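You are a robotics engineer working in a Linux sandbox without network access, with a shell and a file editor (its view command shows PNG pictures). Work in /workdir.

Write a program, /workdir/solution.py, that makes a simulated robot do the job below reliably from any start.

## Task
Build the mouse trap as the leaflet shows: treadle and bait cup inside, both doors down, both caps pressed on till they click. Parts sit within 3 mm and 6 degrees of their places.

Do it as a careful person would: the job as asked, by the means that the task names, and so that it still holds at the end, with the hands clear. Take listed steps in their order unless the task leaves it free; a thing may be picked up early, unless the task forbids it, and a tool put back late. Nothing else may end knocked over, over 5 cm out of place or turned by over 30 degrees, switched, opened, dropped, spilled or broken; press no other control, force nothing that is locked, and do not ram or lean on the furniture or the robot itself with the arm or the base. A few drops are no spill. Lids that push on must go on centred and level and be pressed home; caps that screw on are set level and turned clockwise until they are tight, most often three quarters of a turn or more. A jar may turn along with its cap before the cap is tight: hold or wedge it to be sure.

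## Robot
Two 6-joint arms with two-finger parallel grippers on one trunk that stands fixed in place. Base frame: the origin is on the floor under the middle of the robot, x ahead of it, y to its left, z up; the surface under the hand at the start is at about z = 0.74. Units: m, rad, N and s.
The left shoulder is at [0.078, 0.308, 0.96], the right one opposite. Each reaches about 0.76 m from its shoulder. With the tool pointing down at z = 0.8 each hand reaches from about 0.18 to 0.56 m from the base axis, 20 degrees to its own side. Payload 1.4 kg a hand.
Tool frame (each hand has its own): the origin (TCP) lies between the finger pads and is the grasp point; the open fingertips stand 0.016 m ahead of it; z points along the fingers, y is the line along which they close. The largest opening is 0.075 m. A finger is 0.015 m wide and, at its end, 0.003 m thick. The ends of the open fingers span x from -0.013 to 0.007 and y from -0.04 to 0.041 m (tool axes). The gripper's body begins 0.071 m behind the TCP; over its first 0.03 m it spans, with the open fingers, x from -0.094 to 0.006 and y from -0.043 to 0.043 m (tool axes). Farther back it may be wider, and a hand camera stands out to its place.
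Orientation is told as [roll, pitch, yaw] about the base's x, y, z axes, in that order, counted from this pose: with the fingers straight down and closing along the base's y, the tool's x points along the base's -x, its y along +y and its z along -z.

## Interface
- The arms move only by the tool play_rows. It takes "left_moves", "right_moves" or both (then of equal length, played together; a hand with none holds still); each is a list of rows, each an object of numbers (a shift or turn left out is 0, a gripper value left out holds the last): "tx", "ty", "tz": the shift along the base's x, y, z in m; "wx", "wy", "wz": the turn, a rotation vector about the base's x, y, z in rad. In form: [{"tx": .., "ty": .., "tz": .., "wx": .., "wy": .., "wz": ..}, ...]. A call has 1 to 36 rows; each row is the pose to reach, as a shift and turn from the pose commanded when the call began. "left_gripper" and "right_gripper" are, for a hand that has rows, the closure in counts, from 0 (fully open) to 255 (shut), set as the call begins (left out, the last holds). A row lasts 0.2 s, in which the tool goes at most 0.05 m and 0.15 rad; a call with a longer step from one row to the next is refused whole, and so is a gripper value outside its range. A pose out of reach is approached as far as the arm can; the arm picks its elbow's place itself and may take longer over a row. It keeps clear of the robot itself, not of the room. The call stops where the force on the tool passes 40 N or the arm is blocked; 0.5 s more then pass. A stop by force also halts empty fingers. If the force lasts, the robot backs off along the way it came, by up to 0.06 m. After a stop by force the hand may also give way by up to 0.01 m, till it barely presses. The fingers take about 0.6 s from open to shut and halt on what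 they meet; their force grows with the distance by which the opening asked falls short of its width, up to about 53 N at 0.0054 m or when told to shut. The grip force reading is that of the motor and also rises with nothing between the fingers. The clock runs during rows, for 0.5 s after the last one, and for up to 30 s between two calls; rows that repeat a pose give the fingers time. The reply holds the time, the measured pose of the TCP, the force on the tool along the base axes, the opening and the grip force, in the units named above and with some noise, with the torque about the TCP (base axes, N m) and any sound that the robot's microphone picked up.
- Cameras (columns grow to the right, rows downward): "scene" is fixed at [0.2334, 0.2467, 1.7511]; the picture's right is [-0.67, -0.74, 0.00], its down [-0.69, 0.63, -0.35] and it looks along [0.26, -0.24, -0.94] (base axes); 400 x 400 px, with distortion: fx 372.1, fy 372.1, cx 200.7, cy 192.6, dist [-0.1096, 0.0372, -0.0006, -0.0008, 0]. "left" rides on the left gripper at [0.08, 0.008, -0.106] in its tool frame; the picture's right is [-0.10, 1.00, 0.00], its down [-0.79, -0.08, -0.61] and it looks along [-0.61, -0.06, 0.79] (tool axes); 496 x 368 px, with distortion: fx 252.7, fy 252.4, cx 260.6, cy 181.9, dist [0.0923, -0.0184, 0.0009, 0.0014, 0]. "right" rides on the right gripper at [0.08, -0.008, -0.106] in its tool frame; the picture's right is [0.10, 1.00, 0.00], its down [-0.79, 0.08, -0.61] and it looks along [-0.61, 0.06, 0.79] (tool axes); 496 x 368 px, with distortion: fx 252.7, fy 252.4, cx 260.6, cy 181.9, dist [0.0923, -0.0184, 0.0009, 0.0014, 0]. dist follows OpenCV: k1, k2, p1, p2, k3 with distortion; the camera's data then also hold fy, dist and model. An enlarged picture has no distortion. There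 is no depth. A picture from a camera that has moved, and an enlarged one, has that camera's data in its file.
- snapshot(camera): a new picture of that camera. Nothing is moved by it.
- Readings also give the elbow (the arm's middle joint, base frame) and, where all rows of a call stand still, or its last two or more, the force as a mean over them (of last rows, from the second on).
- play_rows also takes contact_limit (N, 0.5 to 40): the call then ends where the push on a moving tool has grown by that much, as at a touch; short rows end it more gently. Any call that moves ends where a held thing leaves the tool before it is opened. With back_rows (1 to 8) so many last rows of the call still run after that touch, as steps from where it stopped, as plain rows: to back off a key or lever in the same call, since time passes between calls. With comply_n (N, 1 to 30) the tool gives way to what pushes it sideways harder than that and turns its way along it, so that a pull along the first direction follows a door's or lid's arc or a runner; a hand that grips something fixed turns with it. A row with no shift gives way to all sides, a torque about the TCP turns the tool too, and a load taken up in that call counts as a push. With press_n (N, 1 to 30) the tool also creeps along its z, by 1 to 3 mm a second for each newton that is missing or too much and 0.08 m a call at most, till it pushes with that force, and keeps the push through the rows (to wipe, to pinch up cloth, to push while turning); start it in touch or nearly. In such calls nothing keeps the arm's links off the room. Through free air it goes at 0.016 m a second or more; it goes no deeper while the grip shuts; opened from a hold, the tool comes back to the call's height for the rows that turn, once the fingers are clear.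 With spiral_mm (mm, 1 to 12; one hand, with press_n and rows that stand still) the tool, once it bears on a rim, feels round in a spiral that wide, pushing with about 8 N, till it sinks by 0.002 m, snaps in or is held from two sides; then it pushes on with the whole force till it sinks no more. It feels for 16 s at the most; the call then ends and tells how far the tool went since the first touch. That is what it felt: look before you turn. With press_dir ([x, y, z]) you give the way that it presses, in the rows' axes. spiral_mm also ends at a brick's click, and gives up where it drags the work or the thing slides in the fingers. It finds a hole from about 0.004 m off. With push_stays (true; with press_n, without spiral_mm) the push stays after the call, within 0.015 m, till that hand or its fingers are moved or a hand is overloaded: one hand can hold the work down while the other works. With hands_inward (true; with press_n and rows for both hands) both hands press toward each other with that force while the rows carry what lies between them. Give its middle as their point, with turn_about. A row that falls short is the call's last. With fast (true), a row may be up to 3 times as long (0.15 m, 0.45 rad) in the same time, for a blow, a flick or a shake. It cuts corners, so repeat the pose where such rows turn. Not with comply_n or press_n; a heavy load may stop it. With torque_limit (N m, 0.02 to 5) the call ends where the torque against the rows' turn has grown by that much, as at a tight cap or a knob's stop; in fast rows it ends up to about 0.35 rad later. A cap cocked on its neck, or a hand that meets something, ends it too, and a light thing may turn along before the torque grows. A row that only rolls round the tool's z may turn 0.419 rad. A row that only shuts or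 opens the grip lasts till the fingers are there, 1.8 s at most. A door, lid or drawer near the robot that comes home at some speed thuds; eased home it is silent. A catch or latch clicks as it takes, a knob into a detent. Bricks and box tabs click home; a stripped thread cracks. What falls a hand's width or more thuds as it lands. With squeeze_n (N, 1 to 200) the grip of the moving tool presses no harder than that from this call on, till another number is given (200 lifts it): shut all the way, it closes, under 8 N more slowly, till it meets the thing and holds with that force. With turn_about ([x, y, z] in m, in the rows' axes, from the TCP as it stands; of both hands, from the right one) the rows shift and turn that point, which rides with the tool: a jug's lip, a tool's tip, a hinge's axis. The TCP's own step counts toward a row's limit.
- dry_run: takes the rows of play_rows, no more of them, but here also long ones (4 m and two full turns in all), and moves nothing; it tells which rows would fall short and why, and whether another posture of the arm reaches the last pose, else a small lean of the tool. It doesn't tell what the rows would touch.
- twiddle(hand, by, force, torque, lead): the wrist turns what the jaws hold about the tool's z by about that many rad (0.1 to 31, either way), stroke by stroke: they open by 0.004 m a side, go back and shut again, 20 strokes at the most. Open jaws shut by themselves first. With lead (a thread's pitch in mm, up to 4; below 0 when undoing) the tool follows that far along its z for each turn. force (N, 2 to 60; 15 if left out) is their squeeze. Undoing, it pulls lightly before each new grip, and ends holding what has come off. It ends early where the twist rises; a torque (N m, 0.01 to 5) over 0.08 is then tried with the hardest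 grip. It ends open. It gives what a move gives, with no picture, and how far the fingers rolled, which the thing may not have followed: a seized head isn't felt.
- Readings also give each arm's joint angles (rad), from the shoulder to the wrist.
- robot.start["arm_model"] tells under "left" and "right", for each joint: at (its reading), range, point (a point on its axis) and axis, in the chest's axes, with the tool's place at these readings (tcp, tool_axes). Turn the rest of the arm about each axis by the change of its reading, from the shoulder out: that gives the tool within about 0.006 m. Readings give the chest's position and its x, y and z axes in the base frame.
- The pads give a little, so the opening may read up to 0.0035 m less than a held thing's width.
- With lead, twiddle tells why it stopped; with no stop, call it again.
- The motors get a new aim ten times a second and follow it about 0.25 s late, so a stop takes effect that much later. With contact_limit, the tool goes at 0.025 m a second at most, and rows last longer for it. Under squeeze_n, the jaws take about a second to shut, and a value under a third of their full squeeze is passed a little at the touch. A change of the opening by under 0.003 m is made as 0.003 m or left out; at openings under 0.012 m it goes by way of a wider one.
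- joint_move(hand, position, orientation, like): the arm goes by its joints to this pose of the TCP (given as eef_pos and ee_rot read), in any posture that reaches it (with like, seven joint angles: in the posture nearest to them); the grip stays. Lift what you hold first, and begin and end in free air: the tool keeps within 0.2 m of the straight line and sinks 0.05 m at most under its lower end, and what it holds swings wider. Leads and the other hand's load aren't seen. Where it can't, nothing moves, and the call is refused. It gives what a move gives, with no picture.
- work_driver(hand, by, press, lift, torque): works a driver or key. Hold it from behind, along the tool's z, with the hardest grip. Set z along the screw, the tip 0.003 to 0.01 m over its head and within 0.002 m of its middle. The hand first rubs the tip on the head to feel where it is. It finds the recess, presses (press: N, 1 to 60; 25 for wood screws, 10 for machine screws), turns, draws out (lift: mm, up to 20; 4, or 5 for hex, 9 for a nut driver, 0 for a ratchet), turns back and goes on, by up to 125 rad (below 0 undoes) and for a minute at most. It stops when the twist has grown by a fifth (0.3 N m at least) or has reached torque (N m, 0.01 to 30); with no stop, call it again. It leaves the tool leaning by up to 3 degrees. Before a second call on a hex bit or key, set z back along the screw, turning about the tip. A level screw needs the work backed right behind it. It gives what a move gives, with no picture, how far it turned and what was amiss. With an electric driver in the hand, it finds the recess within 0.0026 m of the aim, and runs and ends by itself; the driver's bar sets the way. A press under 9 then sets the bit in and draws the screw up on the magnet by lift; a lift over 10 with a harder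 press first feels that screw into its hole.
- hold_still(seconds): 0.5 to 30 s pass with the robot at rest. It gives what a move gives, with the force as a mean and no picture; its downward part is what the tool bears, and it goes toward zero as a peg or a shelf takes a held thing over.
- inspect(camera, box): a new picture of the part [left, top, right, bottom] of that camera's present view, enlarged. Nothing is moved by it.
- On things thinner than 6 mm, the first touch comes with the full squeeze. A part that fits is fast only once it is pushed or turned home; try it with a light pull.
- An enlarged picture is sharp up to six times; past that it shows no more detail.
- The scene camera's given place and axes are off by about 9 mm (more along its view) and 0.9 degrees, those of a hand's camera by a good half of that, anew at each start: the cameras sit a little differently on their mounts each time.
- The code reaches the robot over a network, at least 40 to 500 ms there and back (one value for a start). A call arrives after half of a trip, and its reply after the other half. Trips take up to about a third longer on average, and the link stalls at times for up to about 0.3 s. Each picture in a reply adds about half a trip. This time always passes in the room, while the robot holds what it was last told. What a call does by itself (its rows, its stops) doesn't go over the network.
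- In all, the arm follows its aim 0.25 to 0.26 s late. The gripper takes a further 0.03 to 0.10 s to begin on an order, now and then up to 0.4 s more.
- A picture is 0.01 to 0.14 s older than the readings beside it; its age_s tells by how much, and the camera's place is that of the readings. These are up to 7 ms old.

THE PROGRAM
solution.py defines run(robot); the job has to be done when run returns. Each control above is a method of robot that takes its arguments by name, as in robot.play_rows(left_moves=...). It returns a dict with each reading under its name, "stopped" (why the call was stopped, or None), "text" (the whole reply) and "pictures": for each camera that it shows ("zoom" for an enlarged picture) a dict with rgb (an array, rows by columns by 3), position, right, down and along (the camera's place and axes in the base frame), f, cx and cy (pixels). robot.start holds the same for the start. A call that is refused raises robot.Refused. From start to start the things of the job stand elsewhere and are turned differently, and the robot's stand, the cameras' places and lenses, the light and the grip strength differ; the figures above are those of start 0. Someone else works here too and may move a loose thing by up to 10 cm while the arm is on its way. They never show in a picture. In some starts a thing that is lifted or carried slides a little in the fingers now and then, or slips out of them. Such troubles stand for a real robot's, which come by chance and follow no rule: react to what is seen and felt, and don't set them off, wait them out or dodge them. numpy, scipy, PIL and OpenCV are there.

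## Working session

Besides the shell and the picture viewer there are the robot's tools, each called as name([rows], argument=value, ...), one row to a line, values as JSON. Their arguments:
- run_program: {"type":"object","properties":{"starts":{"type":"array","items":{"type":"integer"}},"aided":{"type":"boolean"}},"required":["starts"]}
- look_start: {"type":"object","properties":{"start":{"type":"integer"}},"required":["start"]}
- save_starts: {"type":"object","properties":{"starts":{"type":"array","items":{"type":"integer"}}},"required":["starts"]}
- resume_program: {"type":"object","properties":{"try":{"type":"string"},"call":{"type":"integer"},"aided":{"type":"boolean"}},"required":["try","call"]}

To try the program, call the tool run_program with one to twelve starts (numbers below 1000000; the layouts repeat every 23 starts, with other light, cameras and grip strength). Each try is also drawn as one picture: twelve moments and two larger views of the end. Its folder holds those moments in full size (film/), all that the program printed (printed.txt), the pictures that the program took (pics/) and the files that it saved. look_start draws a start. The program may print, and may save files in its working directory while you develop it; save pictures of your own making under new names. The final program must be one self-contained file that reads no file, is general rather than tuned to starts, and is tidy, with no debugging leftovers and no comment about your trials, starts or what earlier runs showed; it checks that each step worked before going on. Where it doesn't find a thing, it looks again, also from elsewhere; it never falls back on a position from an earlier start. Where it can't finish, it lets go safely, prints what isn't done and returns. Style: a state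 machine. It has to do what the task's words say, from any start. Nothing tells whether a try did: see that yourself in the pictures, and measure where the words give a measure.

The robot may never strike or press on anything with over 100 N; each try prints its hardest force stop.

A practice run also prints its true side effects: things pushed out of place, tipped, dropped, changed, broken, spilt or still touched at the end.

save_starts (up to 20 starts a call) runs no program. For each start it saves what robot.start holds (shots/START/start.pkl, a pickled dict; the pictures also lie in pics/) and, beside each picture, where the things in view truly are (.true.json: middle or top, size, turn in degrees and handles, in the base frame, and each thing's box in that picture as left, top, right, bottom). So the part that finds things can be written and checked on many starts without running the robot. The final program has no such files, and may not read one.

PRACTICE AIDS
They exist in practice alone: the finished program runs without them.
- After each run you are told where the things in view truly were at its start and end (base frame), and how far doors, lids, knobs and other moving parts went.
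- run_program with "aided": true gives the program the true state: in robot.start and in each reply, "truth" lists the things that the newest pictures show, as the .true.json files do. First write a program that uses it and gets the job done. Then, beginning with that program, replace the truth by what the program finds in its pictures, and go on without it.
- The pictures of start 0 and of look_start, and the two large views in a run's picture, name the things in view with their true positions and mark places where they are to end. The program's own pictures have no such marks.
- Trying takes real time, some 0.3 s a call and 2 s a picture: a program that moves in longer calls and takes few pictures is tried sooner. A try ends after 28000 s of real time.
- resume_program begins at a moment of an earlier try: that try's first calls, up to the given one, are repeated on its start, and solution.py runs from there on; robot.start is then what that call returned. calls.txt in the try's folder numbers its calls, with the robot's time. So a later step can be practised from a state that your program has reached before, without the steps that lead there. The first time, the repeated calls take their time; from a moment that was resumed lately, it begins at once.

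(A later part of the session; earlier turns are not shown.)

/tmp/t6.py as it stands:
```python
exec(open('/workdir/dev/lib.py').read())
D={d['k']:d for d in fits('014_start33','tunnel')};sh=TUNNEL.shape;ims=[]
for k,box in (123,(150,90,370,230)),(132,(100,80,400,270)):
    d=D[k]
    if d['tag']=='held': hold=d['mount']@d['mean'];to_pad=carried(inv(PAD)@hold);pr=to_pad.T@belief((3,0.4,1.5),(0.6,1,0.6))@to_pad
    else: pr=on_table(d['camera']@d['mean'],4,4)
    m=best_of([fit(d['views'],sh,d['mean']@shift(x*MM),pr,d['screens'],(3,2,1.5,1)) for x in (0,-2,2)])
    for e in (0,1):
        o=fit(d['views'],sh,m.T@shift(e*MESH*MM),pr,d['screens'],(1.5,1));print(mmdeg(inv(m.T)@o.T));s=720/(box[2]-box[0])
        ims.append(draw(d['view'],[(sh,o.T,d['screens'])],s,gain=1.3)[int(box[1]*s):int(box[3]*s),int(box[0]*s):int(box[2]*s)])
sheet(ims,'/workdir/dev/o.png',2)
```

```bash
cd /workdir; cat runs/014_start33/notes.txt | cut -c1-190 | sed -n 1,400p | grep -v "fingers #" | head -230
```

```text
[0 0s] LOCATE cpu 1
[12 4s] CALIBRATE cpu 3
[14 12s]  grip 75.0 -> 74.9
[16 14s]  grip 50.0 -> 50.2
[18 16s]  grip 25.0 -> 25.1
[21 20s]  board #4 q0.79 n807 d(-8.28 -2.75 -3.48 | 0.14 -0.90 -0.86) sd(0.1 0.2 0.2|0.1 0.1 0.1) chi1  truth[0.5 2.7 0.1] yaw0
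[23 24s]  board #5 q0.80 n535 d(1.79 -1.05 -0.08 | -0.22 -0.34 0.28) sd(0.2 0.4 0.4|0.2 0.1 0.1) chi2  truth[-1.6  1.5 -0.1] yaw0
[25 29s]  board #6 q0.77 n827 d(1.79 1.03 -4.15 | 0.21 -0.07 0.12) sd(0.2 0.2 0.2|0.1 0.1 0.1) chi7  truth[-2.1  2.9 -1.4] yaw0
[27 32s]  board #7 q0.81 n780 d(2.40 2.01 -1.71 | 0.15 0.20 0.43) sd(0.1 0.2 0.3|0.1 0.1 0.1) chi5  truth[-0.9  4.5 -0.6] yaw1
[29 37s]  board #8 q0.76 n797 d(-0.66 -0.03 -0.53 | -0.03 0.00 -0.01) sd(0.1 0.2 0.2|0.1 0.1 0.1) chi1  truth[-2.9  2.1 -0.3] yaw0
[31 43s]  grip 75.0 -> 74.9
[33 46s]  grip 50.0 -> 50.2
[35 48s]  grip 25.0 -> 25.1
[38 54s]  board #12 q0.87 n651 d(-2.40 0.16 -7.24 | 0.38 1.69 2.38) sd(0.1 0.1 0.3|0.2 0.1 0.1) chi2  truth[-2.1  2.3 -0.2] yaw0
[40 61s]  board #13 q0.87 n712 d(-3.09 -1.56 -1.98 | -0.67 0.36 0.21) sd(0.1 0.1 0.3|0.1 0.1 0.1) chi5  truth[-3.3  2.6 -0.3] yaw0
[42 67s]  board #14 q0.81 n771 d(-0.40 1.00 1.23 | 0.11 0.04 0.23) sd(0.1 0.1 0.2|0.1 0.1 0.0) chi3  truth[-3.4  2.1 -0.1] yaw0
[44 73s]  board #15 q0.84 n686 d(-0.38 0.33 0.10 | -0.15 0.04 -0.12) sd(0.1 0.1 0.2|0.1 0.1 0.1) chi4  truth[-4.2  2.3 -0.2] yaw0
[46 78s]  board #16 q0.79 n705 d(-0.12 -2.63 -0.21 | -0.14 -0.10 -0.05) sd(0.1 0.2 0.2|0.1 0.1 0.1) chi4  truth[-4.4 -0.3 -0.2] yaw-0
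[58 85s]  stock ['guide truth[-5.1  1.   0. ] yaw0', 'guide truth[-4.5  1.4  0. ] yaw0', 'treadle truth[-5.3  1.3  0. ] yaw-0', 'cup truth[-5.7  2.1 -0.1] yaw6', 'tunnel truth[-5.3 -0.2  0. 
[58 85s] SURVEY cpu 13
[68 85s]  stock ['guide truth[-5.1  1.   0. ] yaw0', 'guide truth[-4.5  1.4  0. ] yaw0', 'treadle truth[-5.3  1.3  0. ] yaw-0', 'cup truth[-5.7  2.1 -0.1] yaw6', 'tunnel truth[-5.3 -0.2  0. 
[80 98s]  stock ['guide truth[-5.1  1.   0. ] yaw0', 'guide truth[-4.5  1.4  0. ] yaw0', 'treadle truth[-5.3  1.3  0. ] yaw-0', 'cup truth[-5.7  2.1 -0.1] yaw6', 'tunnel truth[-5.3 -0.2  0. 
[91 102s]  stock ['guide truth[-5.1  1.   0. ] yaw0', 'guide truth[-4.5  1.4  0. ] yaw0', 'treadle truth[-5.3  1.3  0. ] yaw-0', 'cup truth[-5.7  2.1 -0.1] yaw6', 'tunnel truth[-5.3 -0.2  0.
[94 112s]  stock ['guide truth[-5.1  1.   0. ] yaw0', 'guide truth[-4.5  1.4  0. ] yaw0', 'treadle truth[-5.3  1.3  0. ] yaw-0', 'cup truth[-5.7  2.1 -0.1] yaw6', 'tunnel truth[-5.3 -0.2  0.
[96 114s]  stock ['guide truth[-5.1  1.   0. ] yaw0', 'guide truth[-4.5  1.4  0. ] yaw0', 'treadle truth[-5.3  1.3  0. ] yaw-0', 'cup truth[-5.7  2.1 -0.1] yaw6', 'tunnel truth[-5.3 -0.2  0.
[98 118s]  stock ['guide truth[-5.1  1.   0. ] yaw0', 'guide truth[-4.5  1.4  0. ] yaw0', 'treadle truth[-5.3  1.3  0. ] yaw-0', 'cup truth[-5.7  2.1 -0.1] yaw6', 'tunnel truth[-5.3 -0.2  0.
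[100 120s]  stock ['guide truth[-5.1  1.   0. ] yaw0', 'guide truth[-4.5  1.4  0. ] yaw0', 'treadle truth[-5.3  1.3  0. ] yaw-0', 'cup truth[-5.7  2.1 -0.1] yaw6', 'tunnel truth[-5.3 -0.2  0
[103 127s]  stock ['guide truth[-5.1  1.   0. ] yaw0', 'guide truth[-4.5  1.4  0. ] yaw0', 'treadle truth[-5.3  1.3  0. ] yaw-0', 'cup truth[-5.7  2.1 -0.1] yaw6', 'tunnel truth[-5.3 -0.2  0
[105 130s]  stock ['guide truth[-5.1  1.   0. ] yaw0', 'guide truth[-4.5  1.4  0. ] yaw0', 'treadle truth[-5.3  1.3  0. ] yaw-0', 'cup truth[-5.7  2.1 -0.1] yaw6', 'tunnel truth[-5.3 -0.2  0
[107 134s]  stock ['guide truth[-5.1  1.   0. ] yaw0', 'guide truth[-4.5  1.4  0. ] yaw0', 'treadle truth[-5.3  1.3  0. ] yaw-0', 'cup truth[-5.7  2.1 -0.1] yaw6', 'tunnel truth[-5.3 -0.2  0
[109 137s]  stock ['guide truth[-5.1  1.   0. ] yaw0', 'guide truth[-4.5  1.4  0. ] yaw0', 'treadle truth[-5.3  1.3  0. ] yaw-0', 'cup truth[-5.7  2.1 -0.1] yaw6', 'tunnel truth[-5.3 -0.2  0
[109 137s] PLAN cpu 21
[109 137s] MOVE treadle right lean 0 w4 cost 0.0 0.0 [ 0.2897 -0.0847] -> seat
[109 137s] APPROACH cpu 25
[110 143s]  grip 23.0 -> 22.1
[113 146s]  loose #17 q0.65 n173 d(0.04 0.01 0.06 | -0.08 -0.14 -0.04) sd(0.2 0.1 0.6|0.3 0.5 0.2)  truth[-4.9  1.9  0.4] yaw-0
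[113 146s] GRASP cpu 25
[114 150s]  settle (-0.34 -0.41 0.40 | 0.23 -0.15 0.01) lag [-2.  4. -4.  1. -5. -2.]
[115 150s]  loose #18 q0.70 n137 d(0.02 -0.05 0.06 | -0.24 0.08 0.09) sd(0.2 0.1 0.4|0.2 0.4 0.2)  truth[-4.8  2.4  0.7] yaw-0
[116 152s]  lower 0.9 (-0.57 0.61 0.88 | -0.09 0.06 -0.14)
[117 154s]  grip 0.0 -> 3.0
[117 154s] LIFT cpu 26
[119 157s]  held #19 q0.79 n129 d(0.47 0.08 -0.17 | 0.47 -0.64 0.14) sd(0.2 0.1 0.3|0.3 0.7 0.2) w3.0  truth[-4.2  2.   0.6] yaw-0
[119 157s] CARRY cpu 26
[121 160s]  board #20 q0.78 n437 d(-0.52 0.93 -0.40 | 0.03 0.11 0.23) sd(0.1 0.1 0.3|0.1 0.1 0.1) chi2  truth[-5.4  1.6 -0.3] yaw0
[122 160s]  held #21 q0.85 n131 d(0.34 0.09 -0.08 | 0.40 -0.44 0.13) sd(0.2 0.1 0.3|0.3 0.6 0.2) w3.0  truth[-4.8  1.6  0. ] yaw0
[123 164s]  settle (-1.94 0.03 0.93 | -0.26 0.15 0.18) lag [-1.  9. -9. -1.  0. -5.]
[125 164s]  held #22 q0.78 n129 d(0.28 0.03 -0.06 | 0.49 -0.39 0.01) sd(0.2 0.1 0.3|0.3 0.7 0.2) w3.0  truth[-4.4  1.1  0.4] yaw-0
[125 164s]  board #23 q0.80 n735 d(0.40 -0.21 -0.02 | 0.14 -0.05 -0.10) sd(0.1 0.0 0.1|0.1 0.1 0.0) chi1  truth[-4.6  0.9 -0.1] yaw-0
[125 164s]   off (-2.32 0.99 28.47 | 0.22 0.25 -0.19) side 2.62 up 28.53 F [-0.6, 0.2, 0.4]
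[125 164s] LINE_UP cpu 27
[126 166s]  settle (1.07 -0.65 -0.55 | 0.29 0.14 -0.15) lag [-1.  3. -2. -5. -5. -2.]
[128 166s]  held #24 q0.76 n131 d(0.20 0.02 0.21 | 0.46 -0.78 -0.09) sd(0.2 0.1 0.3|0.2 0.7 0.2) w3.0  truth[-4.3  1.3  0.2] yaw-0
[128 166s]  board #25 q0.80 n662 d(0.87 -0.39 0.41 | 0.02 -0.15 -0.07) sd(0.1 0.0 0.1|0.1 0.1 0.0) chi1  truth[-4.3  0.8  0.2] yaw-0
[128 166s]   off (0.04 -0.85 11.84 | -0.24 -0.12 0.05) side 0.88 up 11.82 F [-2.8, -1.3, 0.4]
[129 169s]  settle (1.00 0.33 -0.93 | -0.27 -0.13 0.01) lag [ 1.  0. -0. -1. -0. -0.]
[131 169s]  held #26 q0.75 n131 d(0.08 0.05 0.05 | 0.41 -0.25 0.02) sd(0.2 0.1 0.3|0.2 0.7 0.2) w3.0  truth[-4.9  1.5 -0.3] yaw0
[131 169s]  board #27 q0.80 n675 d(0.14 0.02 -0.16 | 0.10 -0.02 -0.08) sd(0.1 0.0 0.1|0.1 0.1 0.0) chi1  truth[-4.9  1.  -0.2] yaw-0
[131 169s]   off (1.48 -0.21 11.83 | 0.14 0.31 0.12) side 1.55 up 11.90 F [-0.3, 0.5, 0.0]
[132 171s]  settle (-0.92 0.16 1.02 | 0.10 -0.21 0.11) lag [-1.  8. -8.  3. -2. -4.]
[134 171s]  held #28 q0.76 n131 d(0.18 0.02 0.12 | 0.35 -0.55 0.00) sd(0.2 0.1 0.3|0.2 0.7 0.2) w3.0  truth[-5.3  1.3 -0.5] yaw-0
[134 171s]  board #29 q0.80 n672 d(-0.02 -0.27 -0.29 | -0.00 0.02 -0.10) sd(0.1 0.0 0.1|0.1 0.1 0.0) chi1  truth[-4.9  0.7 -0.3] yaw-0
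[134 171s]   off (-0.49 0.69 13.74 | -0.08 -0.55 -0.10) side 0.91 up 13.62 F [0.0, -0.2, 0.8]
[135 174s]  settle (-0.14 -0.99 0.24 | -0.05 0.25 0.16) lag [ 2.  6. -5. -3. -1. -4.]
[137 174s]  held #30 q0.76 n131 d(0.27 0.02 0.12 | 0.42 -0.70 -0.09) sd(0.2 0.1 0.3|0.2 0.7 0.2) w3.0  truth[-4.7  0.9  0.5] yaw-0
[137 174s]  board #31 q0.80 n660 d(-0.09 -0.50 0.32 | 0.02 -0.00 -0.10) sd(0.1 0.0 0.1|0.1 0.1 0.0) chi1  truth[-4.9  0.5  0.2] yaw-0
[137 174s]   off (-0.44 -0.61 12.20 | 0.10 0.12 -0.24) side 0.86 up 12.22 F [-0.6, -0.2, -0.2]
[138 176s]  settle (0.57 1.61 -0.59 | -0.21 -0.22 -0.16) lag [-0.  5. -5.  1.  2. -3.]
[140 176s]  held #32 q0.75 n131 d(0.20 0.02 0.13 | 0.32 -0.50 -0.08) sd(0.2 0.1 0.3|0.2 0.7 0.2) w3.0  truth[-4.9  1.4  0.2] yaw0
[140 176s]  board #33 q0.79 n672 d(0.32 0.29 -0.03 | 0.08 -0.05 0.05) sd(0.1 0.0 0.1|0.1 0.1 0.0) chi1  truth[-4.8  1.3 -0.1] yaw0
[140 176s]   off (0.73 0.75 12.24 | 0.04 0.03 0.04) side 1.05 up 12.25 F [-0.2, 0.4, 0.4]
[141 179s]  settle (0.57 -1.07 0.70 | 0.24 0.21 0.07) lag [ 1.  2.  2. -6. -2. -3.]
[143 179s]  held #34 q0.78 n131 d(0.22 0.05 0.09 | 0.44 -0.58 0.03) sd(0.2 0.1 0.3|0.2 0.7 0.2) w3.0  truth[-4.9  1.3  0.1] yaw0
[143 179s]  board #35 q0.80 n670 d(0.25 0.00 -0.11 | 0.06 -0.05 -0.03) sd(0.1 0.0 0.1|0.1 0.1 0.0) chi0  truth[-4.8  1.  -0.2] yaw-0
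[143 179s]   off (0.14 -1.03 13.25 | -0.10 0.12 0.10) side 1.10 up 13.27 F [-0.4, 1.0, 0.5]
[143 179s] INSERT cpu 29
[144 181s] STOP stopped in row 4 (right hand): the force on the tool changed by as much as was asked; the commanded pose now l
[146 181s]  held #36 q0.76 n129 d(0.22 -0.04 0.01 | 0.22 -0.44 0.04) sd(0.2 0.1 0.3|0.2 0.7 0.2) w3.0  truth[-5.3  1.2 -0.5] yaw0
[146 181s]  board #37 q0.80 n635 d(0.12 0.37 -0.19 | -0.01 -0.02 0.03) sd(0.1 0.0 0.1|0.1 0.1 0.0) chi-1  truth[-5.   1.3 -0.3] yaw0
[146 181s]   off (-1.10 -1.08 4.68 | -0.38 0.35 0.11) side 1.60 up 4.75 F [-0.8, -0.6, -0.5]
[147 183s] STOP stopped in row 3 (right hand): the force on the tool changed by as much as was asked; the commanded pose now l
[149 183s]  held #38 q0.77 n130 d(0.21 -0.03 0.07 | 0.25 -0.53 -0.02) sd(0.2 0.1 0.3|0.2 0.7 0.2) w3.0  truth[-5.2  2.5 -0.1] yaw0
[149 183s]  board #39 q0.80 n635 d(0.48 0.78 0.33 | 0.02 -0.10 0.07) sd(0.1 0.0 0.1|0.1 0.1 0.0) chi-1  truth[-4.9  1.8  0.2] yaw0
[149 183s]   off (-1.24 -1.12 4.59 | -0.38 0.29 0.07) side 1.72 up 4.65 F [1.2, -0.4, 1.3]
[152 185s]  held #40 q0.77 n126 d(0.20 -0.06 0.10 | 0.17 -0.55 -0.07) sd(0.2 0.1 0.3|0.2 0.7 0.2) w3.0  truth[-5.8  2.  -0.8] yaw0
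[152 185s]  board #41 q0.80 n635 d(-0.30 0.45 -1.37 | 0.06 0.10 0.02) sd(0.1 0.0 0.1|0.1 0.1 0.0) chi-1  truth[-5.4  1.2 -1.5] yaw0
[152 185s]   off (-1.23 -1.16 4.52 | -0.49 0.29 0.01) side 1.70 up 4.59 F [0.0, 0.4, 9.4]
[155 187s]  held #42 q0.77 n131 d(0.20 -0.03 0.16 | 0.26 -0.58 -0.10) sd(0.2 0.1 0.3|0.2 0.7 0.2) w3.0  truth[-5.8  2.4  1.4] yaw0
[155 187s]  board #43 q0.79 n658 d(-0.24 0.90 0.77 | 0.02 -0.03 0.09) sd(0.1 0.0 0.1|0.1 0.1 0.0) chi2  truth[-5.5  1.7  0.6] yaw0
[155 187s]   off (-1.12 -1.20 10.63 | -0.37 0.23 -0.02) side 1.66 up 10.68 F [0.1, -0.2, -0.8]
[155 187s] LINE_UP cpu 31
[156 189s]  settle (0.45 2.05 -0.83 | -0.13 -0.34 -0.26) lag [-3.  3. -1.  2.  0. -2.]
[158 189s]  held #44 q0.78 n131 d(0.21 0.02 0.12 | 0.30 -0.54 -0.02) sd(0.2 0.1 0.3|0.2 0.7 0.2) w3.0  truth[-4.6  1.9  0.3] yaw-1
[158 189s]  board #45 q0.79 n677 d(0.85 -0.20 0.32 | 0.04 -0.11 -0.10) sd(0.1 0.0 0.1|0.1 0.1 0.0) chi1  truth[-4.7  1.3  0.2] yaw-0
[158 189s]   off (0.60 2.49 12.03 | 0.16 -0.23 0.50) side 2.78 up 11.99 F [0.1, 0.0, 0.3]
[159 192s]  settle (1.48 -1.02 -0.38 | -0.16 -0.23 0.19) lag [ 2.  2. -0.  7.  3. -1.]
[161 192s]  held #46 q0.75 n131 d(0.13 0.03 0.12 | 0.44 -0.50 -0.03) sd(0.2 0.1 0.3|0.2 0.7 0.2) w3.0  truth[-4.8  1.4 -0.6] yaw-0
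[161 192s]  board #47 q0.81 n672 d(0.58 -0.54 -0.32 | 0.03 -0.07 -0.08) sd(0.1 0.0 0.1|0.1 0.1 0.0) chi2  truth[-4.6  0.8 -0.4] yaw-0
[161 192s]   off (1.09 -0.94 12.72 | 0.30 -0.21 -0.18) side 1.51 up 12.68 F [0.3, 0.5, 0.7]
[162 194s]  settle (-0.05 -0.86 1.22 | 0.09 0.08 -0.05) lag [4. 4. 1. 2. 2. 2.]
[164 194s]  held #48 q0.76 n131 d(0.16 0.04 0.04 | 0.49 -0.41 -0.01) sd(0.2 0.1 0.3|0.2 0.7 0.2) w3.0  truth[-4.2  1.1  0.3] yaw-0
[164 194s]  board #49 q0.78 n666 d(1.05 -0.41 0.76 | -0.04 -0.18 -0.00) sd(0.1 0.0 0.1|0.1 0.1 0.0) chi2  truth[-4.1  1.   0.6] yaw-0
[164 194s]   off (-0.94 -0.79 12.64 | 0.03 0.29 0.02) side 1.25 up 12.70 F [0.0, -0.1, 0.4]
[165 197s]  settle (-1.39 0.25 -1.68 | -0.08 -0.00 0.16) lag [ 3.  5. -8. 10.  3. -2.]
[167 197s]  held #50 q0.75 n131 d(0.17 0.03 0.12 | 0.51 -0.49 -0.00) sd(0.2 0.1 0.3|0.2 0.7 0.2) w3.0  truth[-4.1  1.4  0.5] yaw-0
[167 197s]  board #51 q0.80 n668 d(0.64 -0.48 0.25 | -0.01 -0.11 -0.02) sd(0.1 0.0 0.1|0.1 0.1 0.0) chi1  truth[-4.3  0.8  0.1] yaw-0
[167 197s]   off (-0.90 0.86 11.33 | 0.06 -0.15 -0.14) side 1.34 up 11.30 F [1.2, 0.7, 0.3]
[168 200s]  settle (-0.57 0.38 1.06 | -0.08 0.42 -0.21) lag [ 1.  2.  1. -3.  4.  0.]
[170 200s]  held #52 q0.74 n131 d(0.18 0.03 0.13 | 0.34 -0.55 -0.02) sd(0.2 0.1 0.3|0.2 0.7 0.2) w3.0  truth[-5.6  0.3 -0.2] yaw0
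[170 200s]  board #53 q0.81 n679 d(-0.76 -0.43 -0.56 | 0.00 0.14 -0.03) sd(0.1 0.0 0.1|0.1 0.1 0.0) chi1  truth[-5.4  0.3 -0.6] yaw-0
[170 200s]   off (0.68 0.64 14.26 | -0.10 0.12 0.20) side 1.04 up 14.28 F [-0.7, 0.2, 0.5]
[171 202s]  settle (1.50 0.79 -0.97 | 0.16 -0.10 -0.02) lag [-0. -4.  7. -2.  1. -1.]
[173 202s]  held #54 q0.78 n131 d(0.17 0.03 0.15 | 0.37 -0.50 -0.03) sd(0.2 0.1 0.3|0.2 0.7 0.2) w3.0  truth[-4.5  1.2  0.1] yaw-0
[173 202s]  board #55 q0.80 n658 d(0.38 0.05 0.14 | 0.01 -0.07 0.05) sd(0.1 0.0 0.1|0.1 0.1 0.0) chi0  truth[-4.7  1.1  0. ] yaw0
[173 202s]   off (0.66 -0.25 10.98 | -0.14 0.14 -0.05) side 0.71 up 11.01 F [0.5, 0.2, 0.4]
[173 202s] INSERT cpu 33
[176 204s]  held #56 q0.77 n123 d(0.16 0.01 0.01 | 0.24 -0.27 -0.07) sd(0.2 0.1 0.3|0.2 0.7 0.2) w3.0  truth[-4.9  1.  -0.2] yaw-0
[176 204s]  board #57 q0.79 n638 d(-0.10 -0.46 -0.27 | -0.00 0.04 -0.09) sd(0.1 0.0 0.1|0.1 0.1 0.0) chi-1  truth[-4.9  0.4 -0.4] yaw-0
[176 204s]   off (0.32 -0.78 0.03 | 0.14 -0.03 -0.02) side 0.85 up 0.03 F [-0.9, 0.5, 5.1]
[176 204s] RELEASE cpu 34
[178 208s]  grip 14.0 -> 13.9
[179 210s] CHECK cpu 34
[179 210s]  forget treadle
[181 210s]  board #58 q0.69 n1059 d(-0.19 0.60 0.18 | 0.12 0.04 0.23) sd(0.0 0.0 0.1|0.1 0.1 0.0) chi2  truth[-5.3  1.3  0.1] yaw0
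[181 210s]  built #59 q0.77 n153 d(0.56 -0.72 -0.31 | -0.02 0.01 -0.21) sd(0.2 0.1 0.3|0.2 0.4 0.2) (0.56 -0.72 -0.31 | -0.02 0.01 -0.21)
[182 213s]  forget treadle
[182 213s] PLAN cpu 34
[182 213s] MOVE cup right lean 24 w24 cost 0.2 0.2 [ 0.4853 -0.0089] -> seat
[182 213s] APPROACH cpu 38
[183 219s]  grip 43.0 -> 42.9
[186 221s]  loose #60 q0.92 n107 d(-0.75 -0.01 0.29 | -0.12 -0.10 -0.00) sd(0.5 0.1 0.6|0.4 0.4 0.5)  truth[-5.1  0.9  0.2] yaw6
[186 221s] GRASP cpu 39
[187 225s]  settle (0.02 -0.51 -0.06 | 0.01 -0.09 -0.02) lag [ 0. -2.  2.  2.  1. -0.]
[188 225s]  loose #61 q0.86 n107 d(0.57 0.39 0.81 | 0.07 0.08 -0.02) sd(0.3 0.1 0.3|0.3 0.3 0.5)  truth[-4.8  1.5  0.7] yaw6
[190 228s]  lower -0.8 (-0.58 -0.30 -0.76 | -0.22 -0.21 -0.06)
[191 231s]  grip 0.0 -> 23.1
[191 231s] LIFT cpu 39
[193 234s]  held #62 q0.86 n86 d(-1.01 -0.01 -0.35 | -0.08 0.10 -0.02) sd(0.3 0.1 0.2|0.3 0.3 1.5) w23.1  truth[-6.8  2.6  0.4] yaw6
[193 234s] CARRY cpu 39
[195 237s]  board #63 q0.80 n447 d(0.74 1.45 0.50 | 0.08 -0.14 0.06) sd(0.2 0.1 0.2|0.1 0.1 0.1) chi2  truth[-4.9  2.3  0.3] yaw0
[196 237s]  held #64 q0.85 n86 d(-0.92 -0.02 -0.41 | -0.13 0.14 0.04) sd(0.3 0.1 0.2|0.3 0.3 1.5) w23.1  truth[-5.3  2.8  0.6] yaw6
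[197 241s]  settle (-0.72 -0.83 0.87 | -0.24 -0.20 0.05) lag [ 4.  5. -6.  7.  7.  2.]
[199 241s]  held #65 q0.87 n86 d(-0.91 -0.07 -0.40 | -0.27 0.09 0.05) sd(0.3 0.1 0.2|0.3 0.3 1.5) w23.1  truth[-5.   0.2  0.3] yaw6
[199 241s]  board #66 q0.76 n777 d(0.11 -0.80 -0.03 | -0.03 0.06 -0.11) sd(0.1 0.0 0.1|0.0 0.0 0.0) chi1  truth[-4.6  0.3 -0.1] yaw-0
[199 241s]   off (-0.99 0.39 26.44 | 0.13 -0.31 0.18) side 1.06 up 26.44 F [0.1, -0.4, 0.2]
[199 241s] LINE_UP cpu 40
[200 243s]  settle (0.81 -0.81 -0.81 | 0.01 0.20 -0.00) lag [ 6. -1.  1.  2.  8.  5.]
[202 243s]  held #67 q0.89 n86 d(-1.01 -0.05 -0.31 | -0.18 0.07 0.05) sd(0.3 0.1 0.2|0.3 0.3 1.5) w23.1  truth[-5.2  0.4  0.6] yaw6
[202 243s]  board #68 q0.73 n800 d(0.21 -0.65 0.24 | 0.01 0.00 -0.11) sd(0.1 0.0 0.1|0.0 0.0 0.0) chi1  truth[-4.4  0.4  0.1] yaw-0
[202 243s]   off (0.15 -1.06 9.46 | 0.04 0.23 0.00) side 1.07 up 9.46 F [1.9, 0.3, 0.5]
[203 246s]  settle (-1.35 1.93 0.37 | 0.22 -0.16 -0.16) lag [-2.  4. -6.  7.  1.  0.]
[205 246s]  held #69 q0.87 n86 d(-1.04 -0.03 -0.29 | -0.15 0.07 0.04) sd(0.3 0.1 0.2|0.3 0.3 1.5) w23.1  truth[-6.   1.3  0. ] yaw6
[205 246s]  board #70 q0.74 n794 d(-0.43 -0.19 -0.30 | -0.03 0.12 -0.06) sd(0.1 0.0 0.1|0.0 0.0 0.0) chi1  truth[-5.   0.7 -0.4] yaw-0
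[205 246s]   off (0.04 1.76 11.50 | -0.19 -0.29 0.02) side 1.77 up 11.50 F [0.3, 0.0, 0.7]
[206 248s]  settle (-0.42 -1.25 -0.88 | -0.21 0.27 0.20) lag [ 3.  1. -5.  4.  6.  1.]
[208 248s]  held #71 q0.88 n86 d(-1.13 -0.05 -0.23 | -0.15 0.10 0.02) sd(0.3 0.1 0.2|0.3 0.3 1.5) w23.1  truth[-5.9  0.4  0.2] yaw6
[208 248s]  board #72 q0.73 n817 d(-0.14 -0.37 -0.44 | 0.02 0.10 -0.11) sd(0.1 0.0 0.1|0.0 0.0 0.0) chi2  truth[-4.6  0.6 -0.5] yaw-0
[208 248s]   off (-1.29 -0.69 9.80 | 0.22 0.29 -0.05) side 1.45 up 9.80 F [-0.8, -0.2, 0.3]
[209 250s]  settle (0.68 0.00 1.41 | 0.15 -0.43 0.09) lag [  3.   7. -10.  11.   4.  -1.]
[211 250s]  held #73 q0.87 n86 d(-0.95 0.01 -0.33 | -0.08 0.06 0.16) sd(0.3 0.1 0.2|0.3 0.3 1.5) w23.1  truth[-5.   0.6  0.3] yaw6
[211 250s]  board #74 q0.74 n786 d(-0.20 -0.52 -0.19 | -0.04 0.02 -0.03) sd(0.1 0.0 0.1|0.0 0.0 0.0) chi0  truth[-4.7  0.4 -0.3] yaw-0
[211 250s]   off (1.04 -0.10 11.58 | 0.03 -0.41 -0.08) side 1.05 up 11.58 F [-0.1, -0.4, 1.3]
[212 253s]  settle (-1.43 0.51 -0.85 | -0.08 0.16 -0.35) lag [  0.   7. -13.  11.   4.   3.]
[214 253s]  held #75 q0.88 n86 d(-1.06 -0.03 -0.26 | -0.16 0.08 0.03) sd(0.3 0.1 0.2|0.3 0.3 1.5) w23.1  truth[-5.5  0.9  0.4] yaw6
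[214 253s]  board #76 q0.72 n818 d(-0.36 0.06 -0.35 | -0.01 0.11 -0.01) sd(0.1 0.0 0.1|0.0 0.0 0.0) chi1  truth[-4.9  0.9 -0.4] yaw0
[214 253s]   off (-1.20 0.38 9.93 | -0.18 0.09 0.21) side 1.24 up 9.93 F [0.3, 0.5, 1.1]
[215 255s]  settle (1.20 1.48 0.54 | 0.26 0.04 0.20) lag [-4.  3. -4.  5. -2. -4.]
[217 255s]  held #77 q0.88 n86 d(-1.00 -0.03 -0.29 | -0.11 0.03 0.01) sd(0.3 0.1 0.2|0.3 0.3 1.5) w23.1  truth[-5.   1.3  0.5] yaw6
[217 255s]  board #78 q0.75 n781 d(0.26 -0.22 0.16 | -0.04 -0.02 0.01) sd(0.1 0.0 0.1|0.0 0.0 0.0) chi0  truth[-4.3  0.9  0.1] yaw0
[217 255s]   off (1.09 1.14 10.42 | -0.07 0.12 -0.34) side 1.58 up 10.42 F [-0.2, 0.1, 0.9]
[217 255s] INSERT cpu 42
[218 258s] STOP stopped in row 4 (right hand): the force on the tool changed by as much as was asked; the commanded pose now l
[220 258s]  held #79 q0.77 n79 d(2.24 0.02 2.87 | 0.00 -7.78 -0.09) sd(0.4 0.2 0.3|0.4 0.3 1.5) w23.1  truth[-3.8  2.  -0.3] yaw6
[220 258s]  board #80 q0.69 n825 d(0.43 -0.26 0.14 | 0.01 0.06 -0.05) sd(0.1 0.0 0.1|0.0 0.0 0.0) chi-1  truth[-4.1  0.9  0. ] yaw-0
[220 258s]   off (1.70 -0.23 -0.27 | 0.81 -0.81 0.07) side 1.71 up -0.27 F [-2.8, -0.4, 2.2]
[220 258s] RELEASE cpu 43
[222 263s]  grip 34.0 -> 34.3
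[223 264s] CHECK cpu 43
[223 264s]  forget cup
[225 264s]  board #81 q0.69 n1081 d(0.10 0.16 0.22 | -0.02 0.06 -0.03) sd(0.1 0.0 0.1|0.0 0.0 0.0) chi1  truth[-4.5  1.2  0.1] yaw-0
[225 264s]  built #82 q0.81 n107 d(-0.62 -0.38 0.69 | -0.08 0.57 -0.00) sd(0.4 0.1 0.3|0.3 0.4 0.5) (-0.62 -0.38 0.69 | -0.08 0.57 -0.00)
[226 267s]  forget cup
[226 267s] PLAN cpu 44
[226 267s] MOVE guide left lean 36 w16 cost 0.9 1.1 [0.5315 0.0724] -> seat
[226 267s] APPROACH cpu 46
[228 274s]  grip 35.0 -> 35.0
[231 278s]  loose #83 q0.81 n152 d(0.99 0.60 -3.34 | -0.49 -1.57 0.01) sd(0.2 1.2 0.7|0.3 0.2 0.1)  truth[-8.4  1.8 -3.4] yaw-0
[231 278s] GRASP cpu 47
[232 282s]  settle (-3.43 1.96 -0.77 | -0.57 -0.00 0.06) lag [ -3.  12. -25.  13. -12.  -2.]
[233 282s]  loose #84 q0.78 n174 d(-1.61 1.17 -3.92 | -0.40 0.32 0.12) sd(0.2 0.8 0.3|0.2 0.2 0.1)  truth[-7.2  1.5 -3.9] yaw-0
[234 284s]  settle (1.67 -0.44 1.06 | 0.10 -0.40 -0.09) lag [ -2.  12. -23.  18.  -9.  -2.]
[235 284s]  loose #85 q0.82 n171 d(-0.54 0.65 -3.06 | -0.17 0.50 0.13) sd(0.2 0.7 0.3|0.2 0.2 0.1)  truth[-6.6  1.7 -3.1] yaw-0
[236 287s]  lower 0.8 (0.25 -1.91 0.80 | 0.29 0.21 -0.02)
[237 289s]  grip 0.0 -> 14.9
[237 289s] LIFT cpu 47
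[239 292s]  held #86 q0.83 n131 d(0.45 0.03 0.99 | -0.40 -0.33 -0.13) sd(0.2 0.4 0.2|0.2 0.1 0.2) w14.9  truth[-7.6  1.4 -3.2] yaw0
[239 292s] CARRY cpu 47
[241 296s]  board #87 q0.77 n373 d(0.38 -1.82 1.57 | -0.25 0.03 0.13) sd(0.2 0.3 0.4|0.1 0.1 0.1) chi4  truth[-3.7 -0.1  1.1] yaw0
[242 296s]  held #88 q0.84 n131 d(0.17 0.12 1.15 | -0.17 -0.19 0.17) sd(0.2 0.4 0.2|0.2 0.1 0.2) w14.9  truth[-3.6  0.6  1.1] yaw0
[243 300s]  settle (-1.40 0.35 -2.57 | 0.31 0.56 -0.24) lag [ -2.   4. -15.   7.  -6.  -5.]
[245 300s]  held #89 q0.83 n130 d(0.19 0.02 1.11 | -0.32 -0.18 0.12) sd(0.2 0.4 0.2|0.2 0.1 0.2) w14.9  truth[-4.2 -0.6  0.8] yaw-0
[245 300s]  board #90 q0.75 n927 d(-0.23 -1.77 0.80 | -0.13 0.09 0.02) sd(0.1 0.1 0.1|0.1 0.1 0.1) chi5  truth[-4.  -1.   0.6] yaw0
[245 300s]   off (1.53 -3.36 25.89 | -0.87 -0.28 -0.07) side 3.78 up 25.88 F [-0.3, -0.4, 0.5]
[245 300s] LINE_UP cpu 49
[246 303s]  settle (-0.84 -0.13 0.54 | -0.22 -0.19 -0.01) lag [ -5.  10. -25.  15. -10.  -8.]
[248 303s]  held #91 q0.84 n131 d(0.08 0.03 1.18 | -0.19 -0.12 0.21) sd(0.2 0.4 0.2|0.2 0.1 0.2) w14.9  truth[-4.7 -0.1  0.9] yaw0
[248 303s]  board #92 q0.76 n897 d(-0.85 -1.16 0.83 | -0.12 0.10 -0.03) sd(0.1 0.1 0.1|0.1 0.1 0.1) chi2  truth[-4.5 -1.3  0.5] yaw-0
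[248 303s]   off (-0.05 0.17 14.93 | 0.35 0.25 0.27) side 0.37 up 14.93 F [0.2, 0.1, 0.7]
[248 303s] INSERT cpu 49
[251 305s]  held #93 q0.83 n132 d(0.18 0.11 1.19 | -0.12 -0.15 0.09) sd(0.2 0.3 0.2|0.2 0.1 0.2) w14.9  truth[-5.1 -0.4  0.4] yaw-0
[251 305s]  board #94 q0.72 n1042 d(-1.14 -0.74 0.33 | -0.02 -0.06 0.01) sd(0.1 0.1 0.1|0.1 0.1 0.1) chi-1  truth[-5.  -1.3  0.2] yaw0
[251 305s]   off (0.07 0.24 0.14 | 0.22 0.04 -0.30) side 0.44 up 0.14 F [-1.1, 2.7, 3.4]
[251 305s] RELEASE cpu 50
[253 309s]  grip 26.0 -> 26.1
[254 311s] CHECK cpu 50
[254 311s]  forget guide
[256 311s]  board #95 q0.74 n1152 d(-2.69 -1.91 2.55 | -0.29 -0.10 -0.13) sd(0.0 0.1 0.1|0.1 0.0 0.0) chi9  truth[-5.9 -1.5  1.9] yaw-0
[256 311s]  built #96 q0.83 n171 d(-0.19 0.43 0.03 | 0.15 0.23 -0.18) sd(0.2 0.8 0.3|0.3 0.2 0.1) (-0.19 0.43 0.03 | 0.15 0.23 -0.18)
[257 314s]  forget guide
[257 314s] PLAN cpu 50
[257 314s] MOVE guide left lean 46 w16 cost 2.1 1.7 [0.6479 0.075 ] -> seat
[257 314s] APPROACH cpu 51
[258 317s]  grip 35.0 -> 35.0
[261 320s]  loose #97 q0.79 n172 d(-0.92 1.36 -4.28 | -0.87 0.04 0.31) sd(0.2 1.4 0.7|0.3 0.2 0.1)  truth[-10.4   3.2  -4.3] yaw-0
[261 320s] GRASP cpu 53
[262 325s]  settle (0.02 0.82 2.45 | -0.15 -0.11 -0.08) lag [ -3.  17. -29.  16. -11. -10.]
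[263 325s]  loose #98 q0.84 n144 d(-2.10 2.59 -5.84 | -0.34 0.13 0.43) sd(0.2 0.9 0.3|0.2 0.2 0.1)  truth[-7.5  2.3 -5.8] yaw0
[264 327s]  settle (-0.56 1.43 -1.22 | 0.16 -0.20 -0.02) lag [  0.  20. -41.  24.  -4.  -8.]
[265 327s]  loose #99 q0.84 n109 d(0.01 0.33 -5.97 | -0.26 0.19 -0.01) sd(0.2 0.9 0.2|0.2 0.2 0.2)  truth[-7.4  2.  -6. ] yaw0
[266 329s]  settle (-0.94 -1.19 -0.79 | -0.07 -0.03 0.23) lag [ -3.  25. -54.  36.  -7.  -7.]
```

```bash
cd /workdir; cat dev/lib.py dev/dbg.py dev/t6.py dev/fr.py; ls shots | head -50; ls runs/014_start33 runs/014_start33/film
```

```text
import os
os.environ["OMP_NUM_THREADS"]=os.environ["OPENBLAS_NUM_THREADS"]="1"
import glob
for _f in sorted(glob.glob('/workdir/src/*.py'))+['/workdir/dev/dbg.py']: exec(compile(open(_f).read(),_f,'exec'))
import pickle,glob,sys,os,time
np.set_printoptions(precision=4,suppress=True,linewidth=170)
def draw(view,items,scale=1.0,flip=True,gain=1.5):
    im=cv2.resize(np.clip(view.rgb[:,:,::-1]*float(gain),0,255).astype(np.uint8),None,fx=scale,fy=scale,interpolation=cv2.INTER_CUBIC)
    for k,it in enumerate(items):
        shape,T=it[:2];others=it[2] if len(it)>2 else ()
        i,X,uv,n,rim=outline(view,shape,T,others)
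        for p,m in zip((uv+0.5)*scale-0.5,n):
            t=np.array([-m[1],m[0]])*1.0
            cv2.line(im,tuple(np.rint((p-t)*16).astype(int).tolist()),tuple(np.rint((p+t)*16).astype(int).tolist()),[(255,0,255),(255,255,0),(0,0,255),(0,255,255)][k%4],1,cv2.LINE_AA,4)
    return np.ascontiguousarray(im[::-1,::-1]) if flip else im
def sheet(ims,name,n=3,labels=None):
    h=max(i.shape[0] for i in ims);w=max(i.shape[1] for i in ims)
    ims=[cv2.copyMakeBorder(i,0,h-i.shape[0],0,w-i.shape[1],cv2.BORDER_CONSTANT) for i in ims]
    if labels is not None:
        for i,l in zip(ims,labels): cv2.putText(i,str(l),(4,16),0,0.5,(0,255,255),1,cv2.LINE_AA)
    while len(ims)%n: ims.append(ims[0]*0)
    cv2.imwrite(name,np.vstack([np.hstack(ims[k:k+n]) for k in range(0,len(ims),n)]))
def truepose(t):
    n=t['name'].split()[-1]
    return flat(t['centre'][0],t['centre'][1],0.754 if n=='board' else 0.746 if n=='door' else 0.74,np.radians(t['yaw']))
def records(run):
    f=open(os.path.join(run if run.startswith('/') else '/workdir/runs/'+run,'log.pks'),'rb')
    while True:
        try: name,k,r=pickle.load(f)
        except Exception: return
        if isinstance(r,dict):
            for p in r.get('pictures',{}).values(): p['rgb']=cv2.imdecode(np.frombuffer(p['rgb'],np.uint8),1)
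        yield name,k,r
def mmdeg(T):
    d = log6(T) if np.ndim(T) == 2 else T
    return '(%.2f %.2f %.2f | %.2f %.2f %.2f)' % (*(d[:3] / MM), *(d[3:] / DEG))
def fits(run,kind=None,tag=None):
    K={k.name:k for k in PARTS+(BOARD,LEAFLET,RACK)};out=[];cache={}
    for f in sorted(glob.glob('/workdir/runs/*'+run+'/fits.pkl')):
      for d in pickle.load(open(f,'rb')):
        if kind and d['kind']!=kind or tag and d['tag'] not in tag: continue
        d['view']=View(dict(rgb=cv2.imdecode(np.frombuffer(d['png'],np.uint8),1),f=d['f'],cx=d['centre'][0]+.5,cy=d['centre'][1]+.5,right=X,down=Y,along=Z,position=X));d['views']=[d['view']]
        def sh(r):
            if isinstance(r,str): return K[r].shape
            if r[0]=='gripper': return gripper_shape(r[1],False)
            key=(f,len(r[1]))
            if key not in cache: cache[key]=joined([(BOARD.shape,np.eye(4))]+[(K[n].shape,T) for n,T in r[1]])
            return cache[key]
        d['screens']=[(sh(r),T,g) for r,T,g in d['screens']];out.append(d)
    return out
exec(open('/workdir/dev/lib.py').read())
ims=[];S=[int(a) for a in sys.argv[2:]] or range(23);mode=sys.argv[1]
def err(k,T,things):
    c=[(np.hypot(*(T[:2,3]-t['centre'][:2])),t) for t in things if t['name'].split()[-1]==k.name]
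    if not c: return 0,0
    d,t=min(c,key=lambda x:x[0]);p=360/k.folds
    return d*1e3,0 if k.round else (yaw_of(T)/DEG-t['yaw']+p/2)%p-p/2
for s in S:
  d=pickle.load(open(f'/workdir/dev/sv/{s}.pkl','rb'))
  tb=Table();w=View(d['whole']);tb.take_in(w,w.T)
  if mode=='scene':
    v=stitched(d['whole'],d['tiles']);cam=v.T
    for n in SIDE: blind_arm(v,cam,n,d['q'][n])
    v.blind|=silhouette(v,FRAME.corners[:1],inv(cam));VV=[(v,cam,[])]
  else:
    VV=[];L=Sight(w,w.T,tb).search(LEAFLET)
    for n,q,p in d['hands'][::2]:
        v=View(p);v.blind|=cv2.dilate(silhouette(v,gripper_shape(OPEN,False).corners,inv(camera_mount(n))),np.ones((15,15)));VV.append((v,v.T,[Thing(LEAFLET,L)]))
  for v,cam,known in VV:
    t1=time.time();si=Sight(v,cam,tb,known);items=[];doors=[];out=''
    for k in KINDS[len(known):]:
        for j in range(k.count):
            T=si.search(k)
            if T is None: out+=' -%s'%k.name;break
            e=err(k,T,d['things']);bad=e[0]>70 or abs(e[1])>10
            if bad or si.best[0]<0.9 or mode!='scene': out+=' %s %.2f'%(k.name[:3],si.best[0])+(' BAD(%.0f,%.0f)'%e if bad else '')
            si.cover(k.shape,T);items.append((k.shape,inv(cam)@T))
            if k is DOOR: doors.append(T)
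        for T in (doors if k is DOOR else []): si.cover(RACK,T)
    print(s,'%.1fs'%(time.time()-t1),out,flush=True)
    im=draw(v,items,flip=mode!='scene',gain=1.2);im[(v.blind if mode=='scene' else v.blind[::-1,::-1])>0]//=2;ims.append(im if mode!='scene' else im[330:900,50:850] if len(S)<5 else cv2.resize(im,None,fx=0.5,fy=0.5,interpolation=cv2.INTER_AREA))
sheet(ims,'/workdir/dev/o.png',4 if mode!='scene' else 2 if len(S)<5 else 3)
exec(open('/workdir/dev/lib.py').read())
def moves(run):
    """yield name, commanded joint rows, q before, q after, options, stopped"""
    aim={};q={}
    for name,k,r in records(run):
        if not isinstance(r,dict) or 'left_joint angles' not in r: continue
        new={n:np.delete(r[n+'_joint angles'],2) for n in SIDE}
        if name=='start': aim=dict(new);q=dict(new);continue
        if name=='play_rows':
            for n in SIDE:
                if n+'_moves' in k:
                    S=forward(n,aim[n]);rows=[]
                    for w in k[n+'_moves']:
                        T=pose(Rotation.from_rotvec([w.get(a,0) for a in('wx','wy','wz')]).as_matrix()@S[:3,:3],S[:3,3]+[w.get(a,0) for a in('tx','ty','tz')]);rows.append(inverse(n,T))
                    yield n,np.array([aim[n]]+rows),q[n],new[n],{a:b for a,b in k.items() if 'moves' not in a},r['stopped'],r
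                    aim[n]=new[n].copy() if r['stopped'] else rows[-1]
        q=new
def scatter(x,y,c,xl,yl,title,size=(250,200)):
    im=np.full((size[1],size[0],3),255,np.uint8);fx=lambda v:int((v-xl[0])/(xl[1]-xl[0])*size[0]);fy=lambda v:int((yl[1]-v)/(yl[1]-yl[0])*size[1])
    for v in range(int(xl[0]),int(xl[1])+1): cv2.line(im,(fx(v),0),(fx(v),size[1]),(150,)*3 if v==0 else (225,)*3)
    for v in range(int(yl[0]),int(yl[1])+1,10): cv2.line(im,(0,fy(v)),(size[0],fy(v)),(150,)*3 if v==0 else (225,)*3)
    for a,b,k in zip(x,y,c): cv2.circle(im,(fx(a),fy(b)),2,cv2.applyColorMap(np.uint8([[np.clip(k*255,0,255)]]),cv2.COLORMAP_JET)[0,0].tolist(),-1)
    cv2.putText(im,title,(4,14),0,0.45,(0,0,0));cv2.rectangle(im,(0,0),(size[0]-1,size[1]-1),(0,0,0));return im
def friction(runs):
    ims=[]
    for run in runs:
      M=list(moves(run))
      for h in SIDE:
        for j in range(6):
            pts=[]
            for n,rows,q0,q1,o,st,r in M:
                if n!=h or st or 'contact_limit' in o or 'squeeze_n' in o: continue
                d=np.diff(rows[:,j]);s=np.sign(d[-1]);k=len(d)-1
                while k>0 and np.sign(d[k-1])==s: k-=1
                pts.append((s*np.log10(1+abs(d[k:].sum())*1e3),(rows[-1,j]-q1[j])*1e3,abs(d[-1])*1e3))
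            pts=np.array(pts);ims.append(scatter(pts[:,0],pts[:,1],np.log10(pts[:,2]+0.5)/2,(-3.2,3.2),(-30,30),'%s j%d'%(h,j)))
    sheet(ims,'/workdir/dev/o.png',6)
if sys.argv[0].endswith('fr.py'): friction(sys.argv[1:])
0
1
10
11
12
13
14
15
16
17
18
19
2
20
21
22
3
4
5
6
7
8
9
runs/014_start33:
calls.txt
film
film.png
fits.pkl
log.pks
notes.txt
ov
pics
printed.txt
solution.py

runs/014_start33/film:
00_0s.png
01_37s.png
02_61s.png
03_90s.png
04_111s.png
05_161s.png
06_200s.png
07_278s.png
08_349s.png
09_484s.png
10_568s.png
11_637s.png
```

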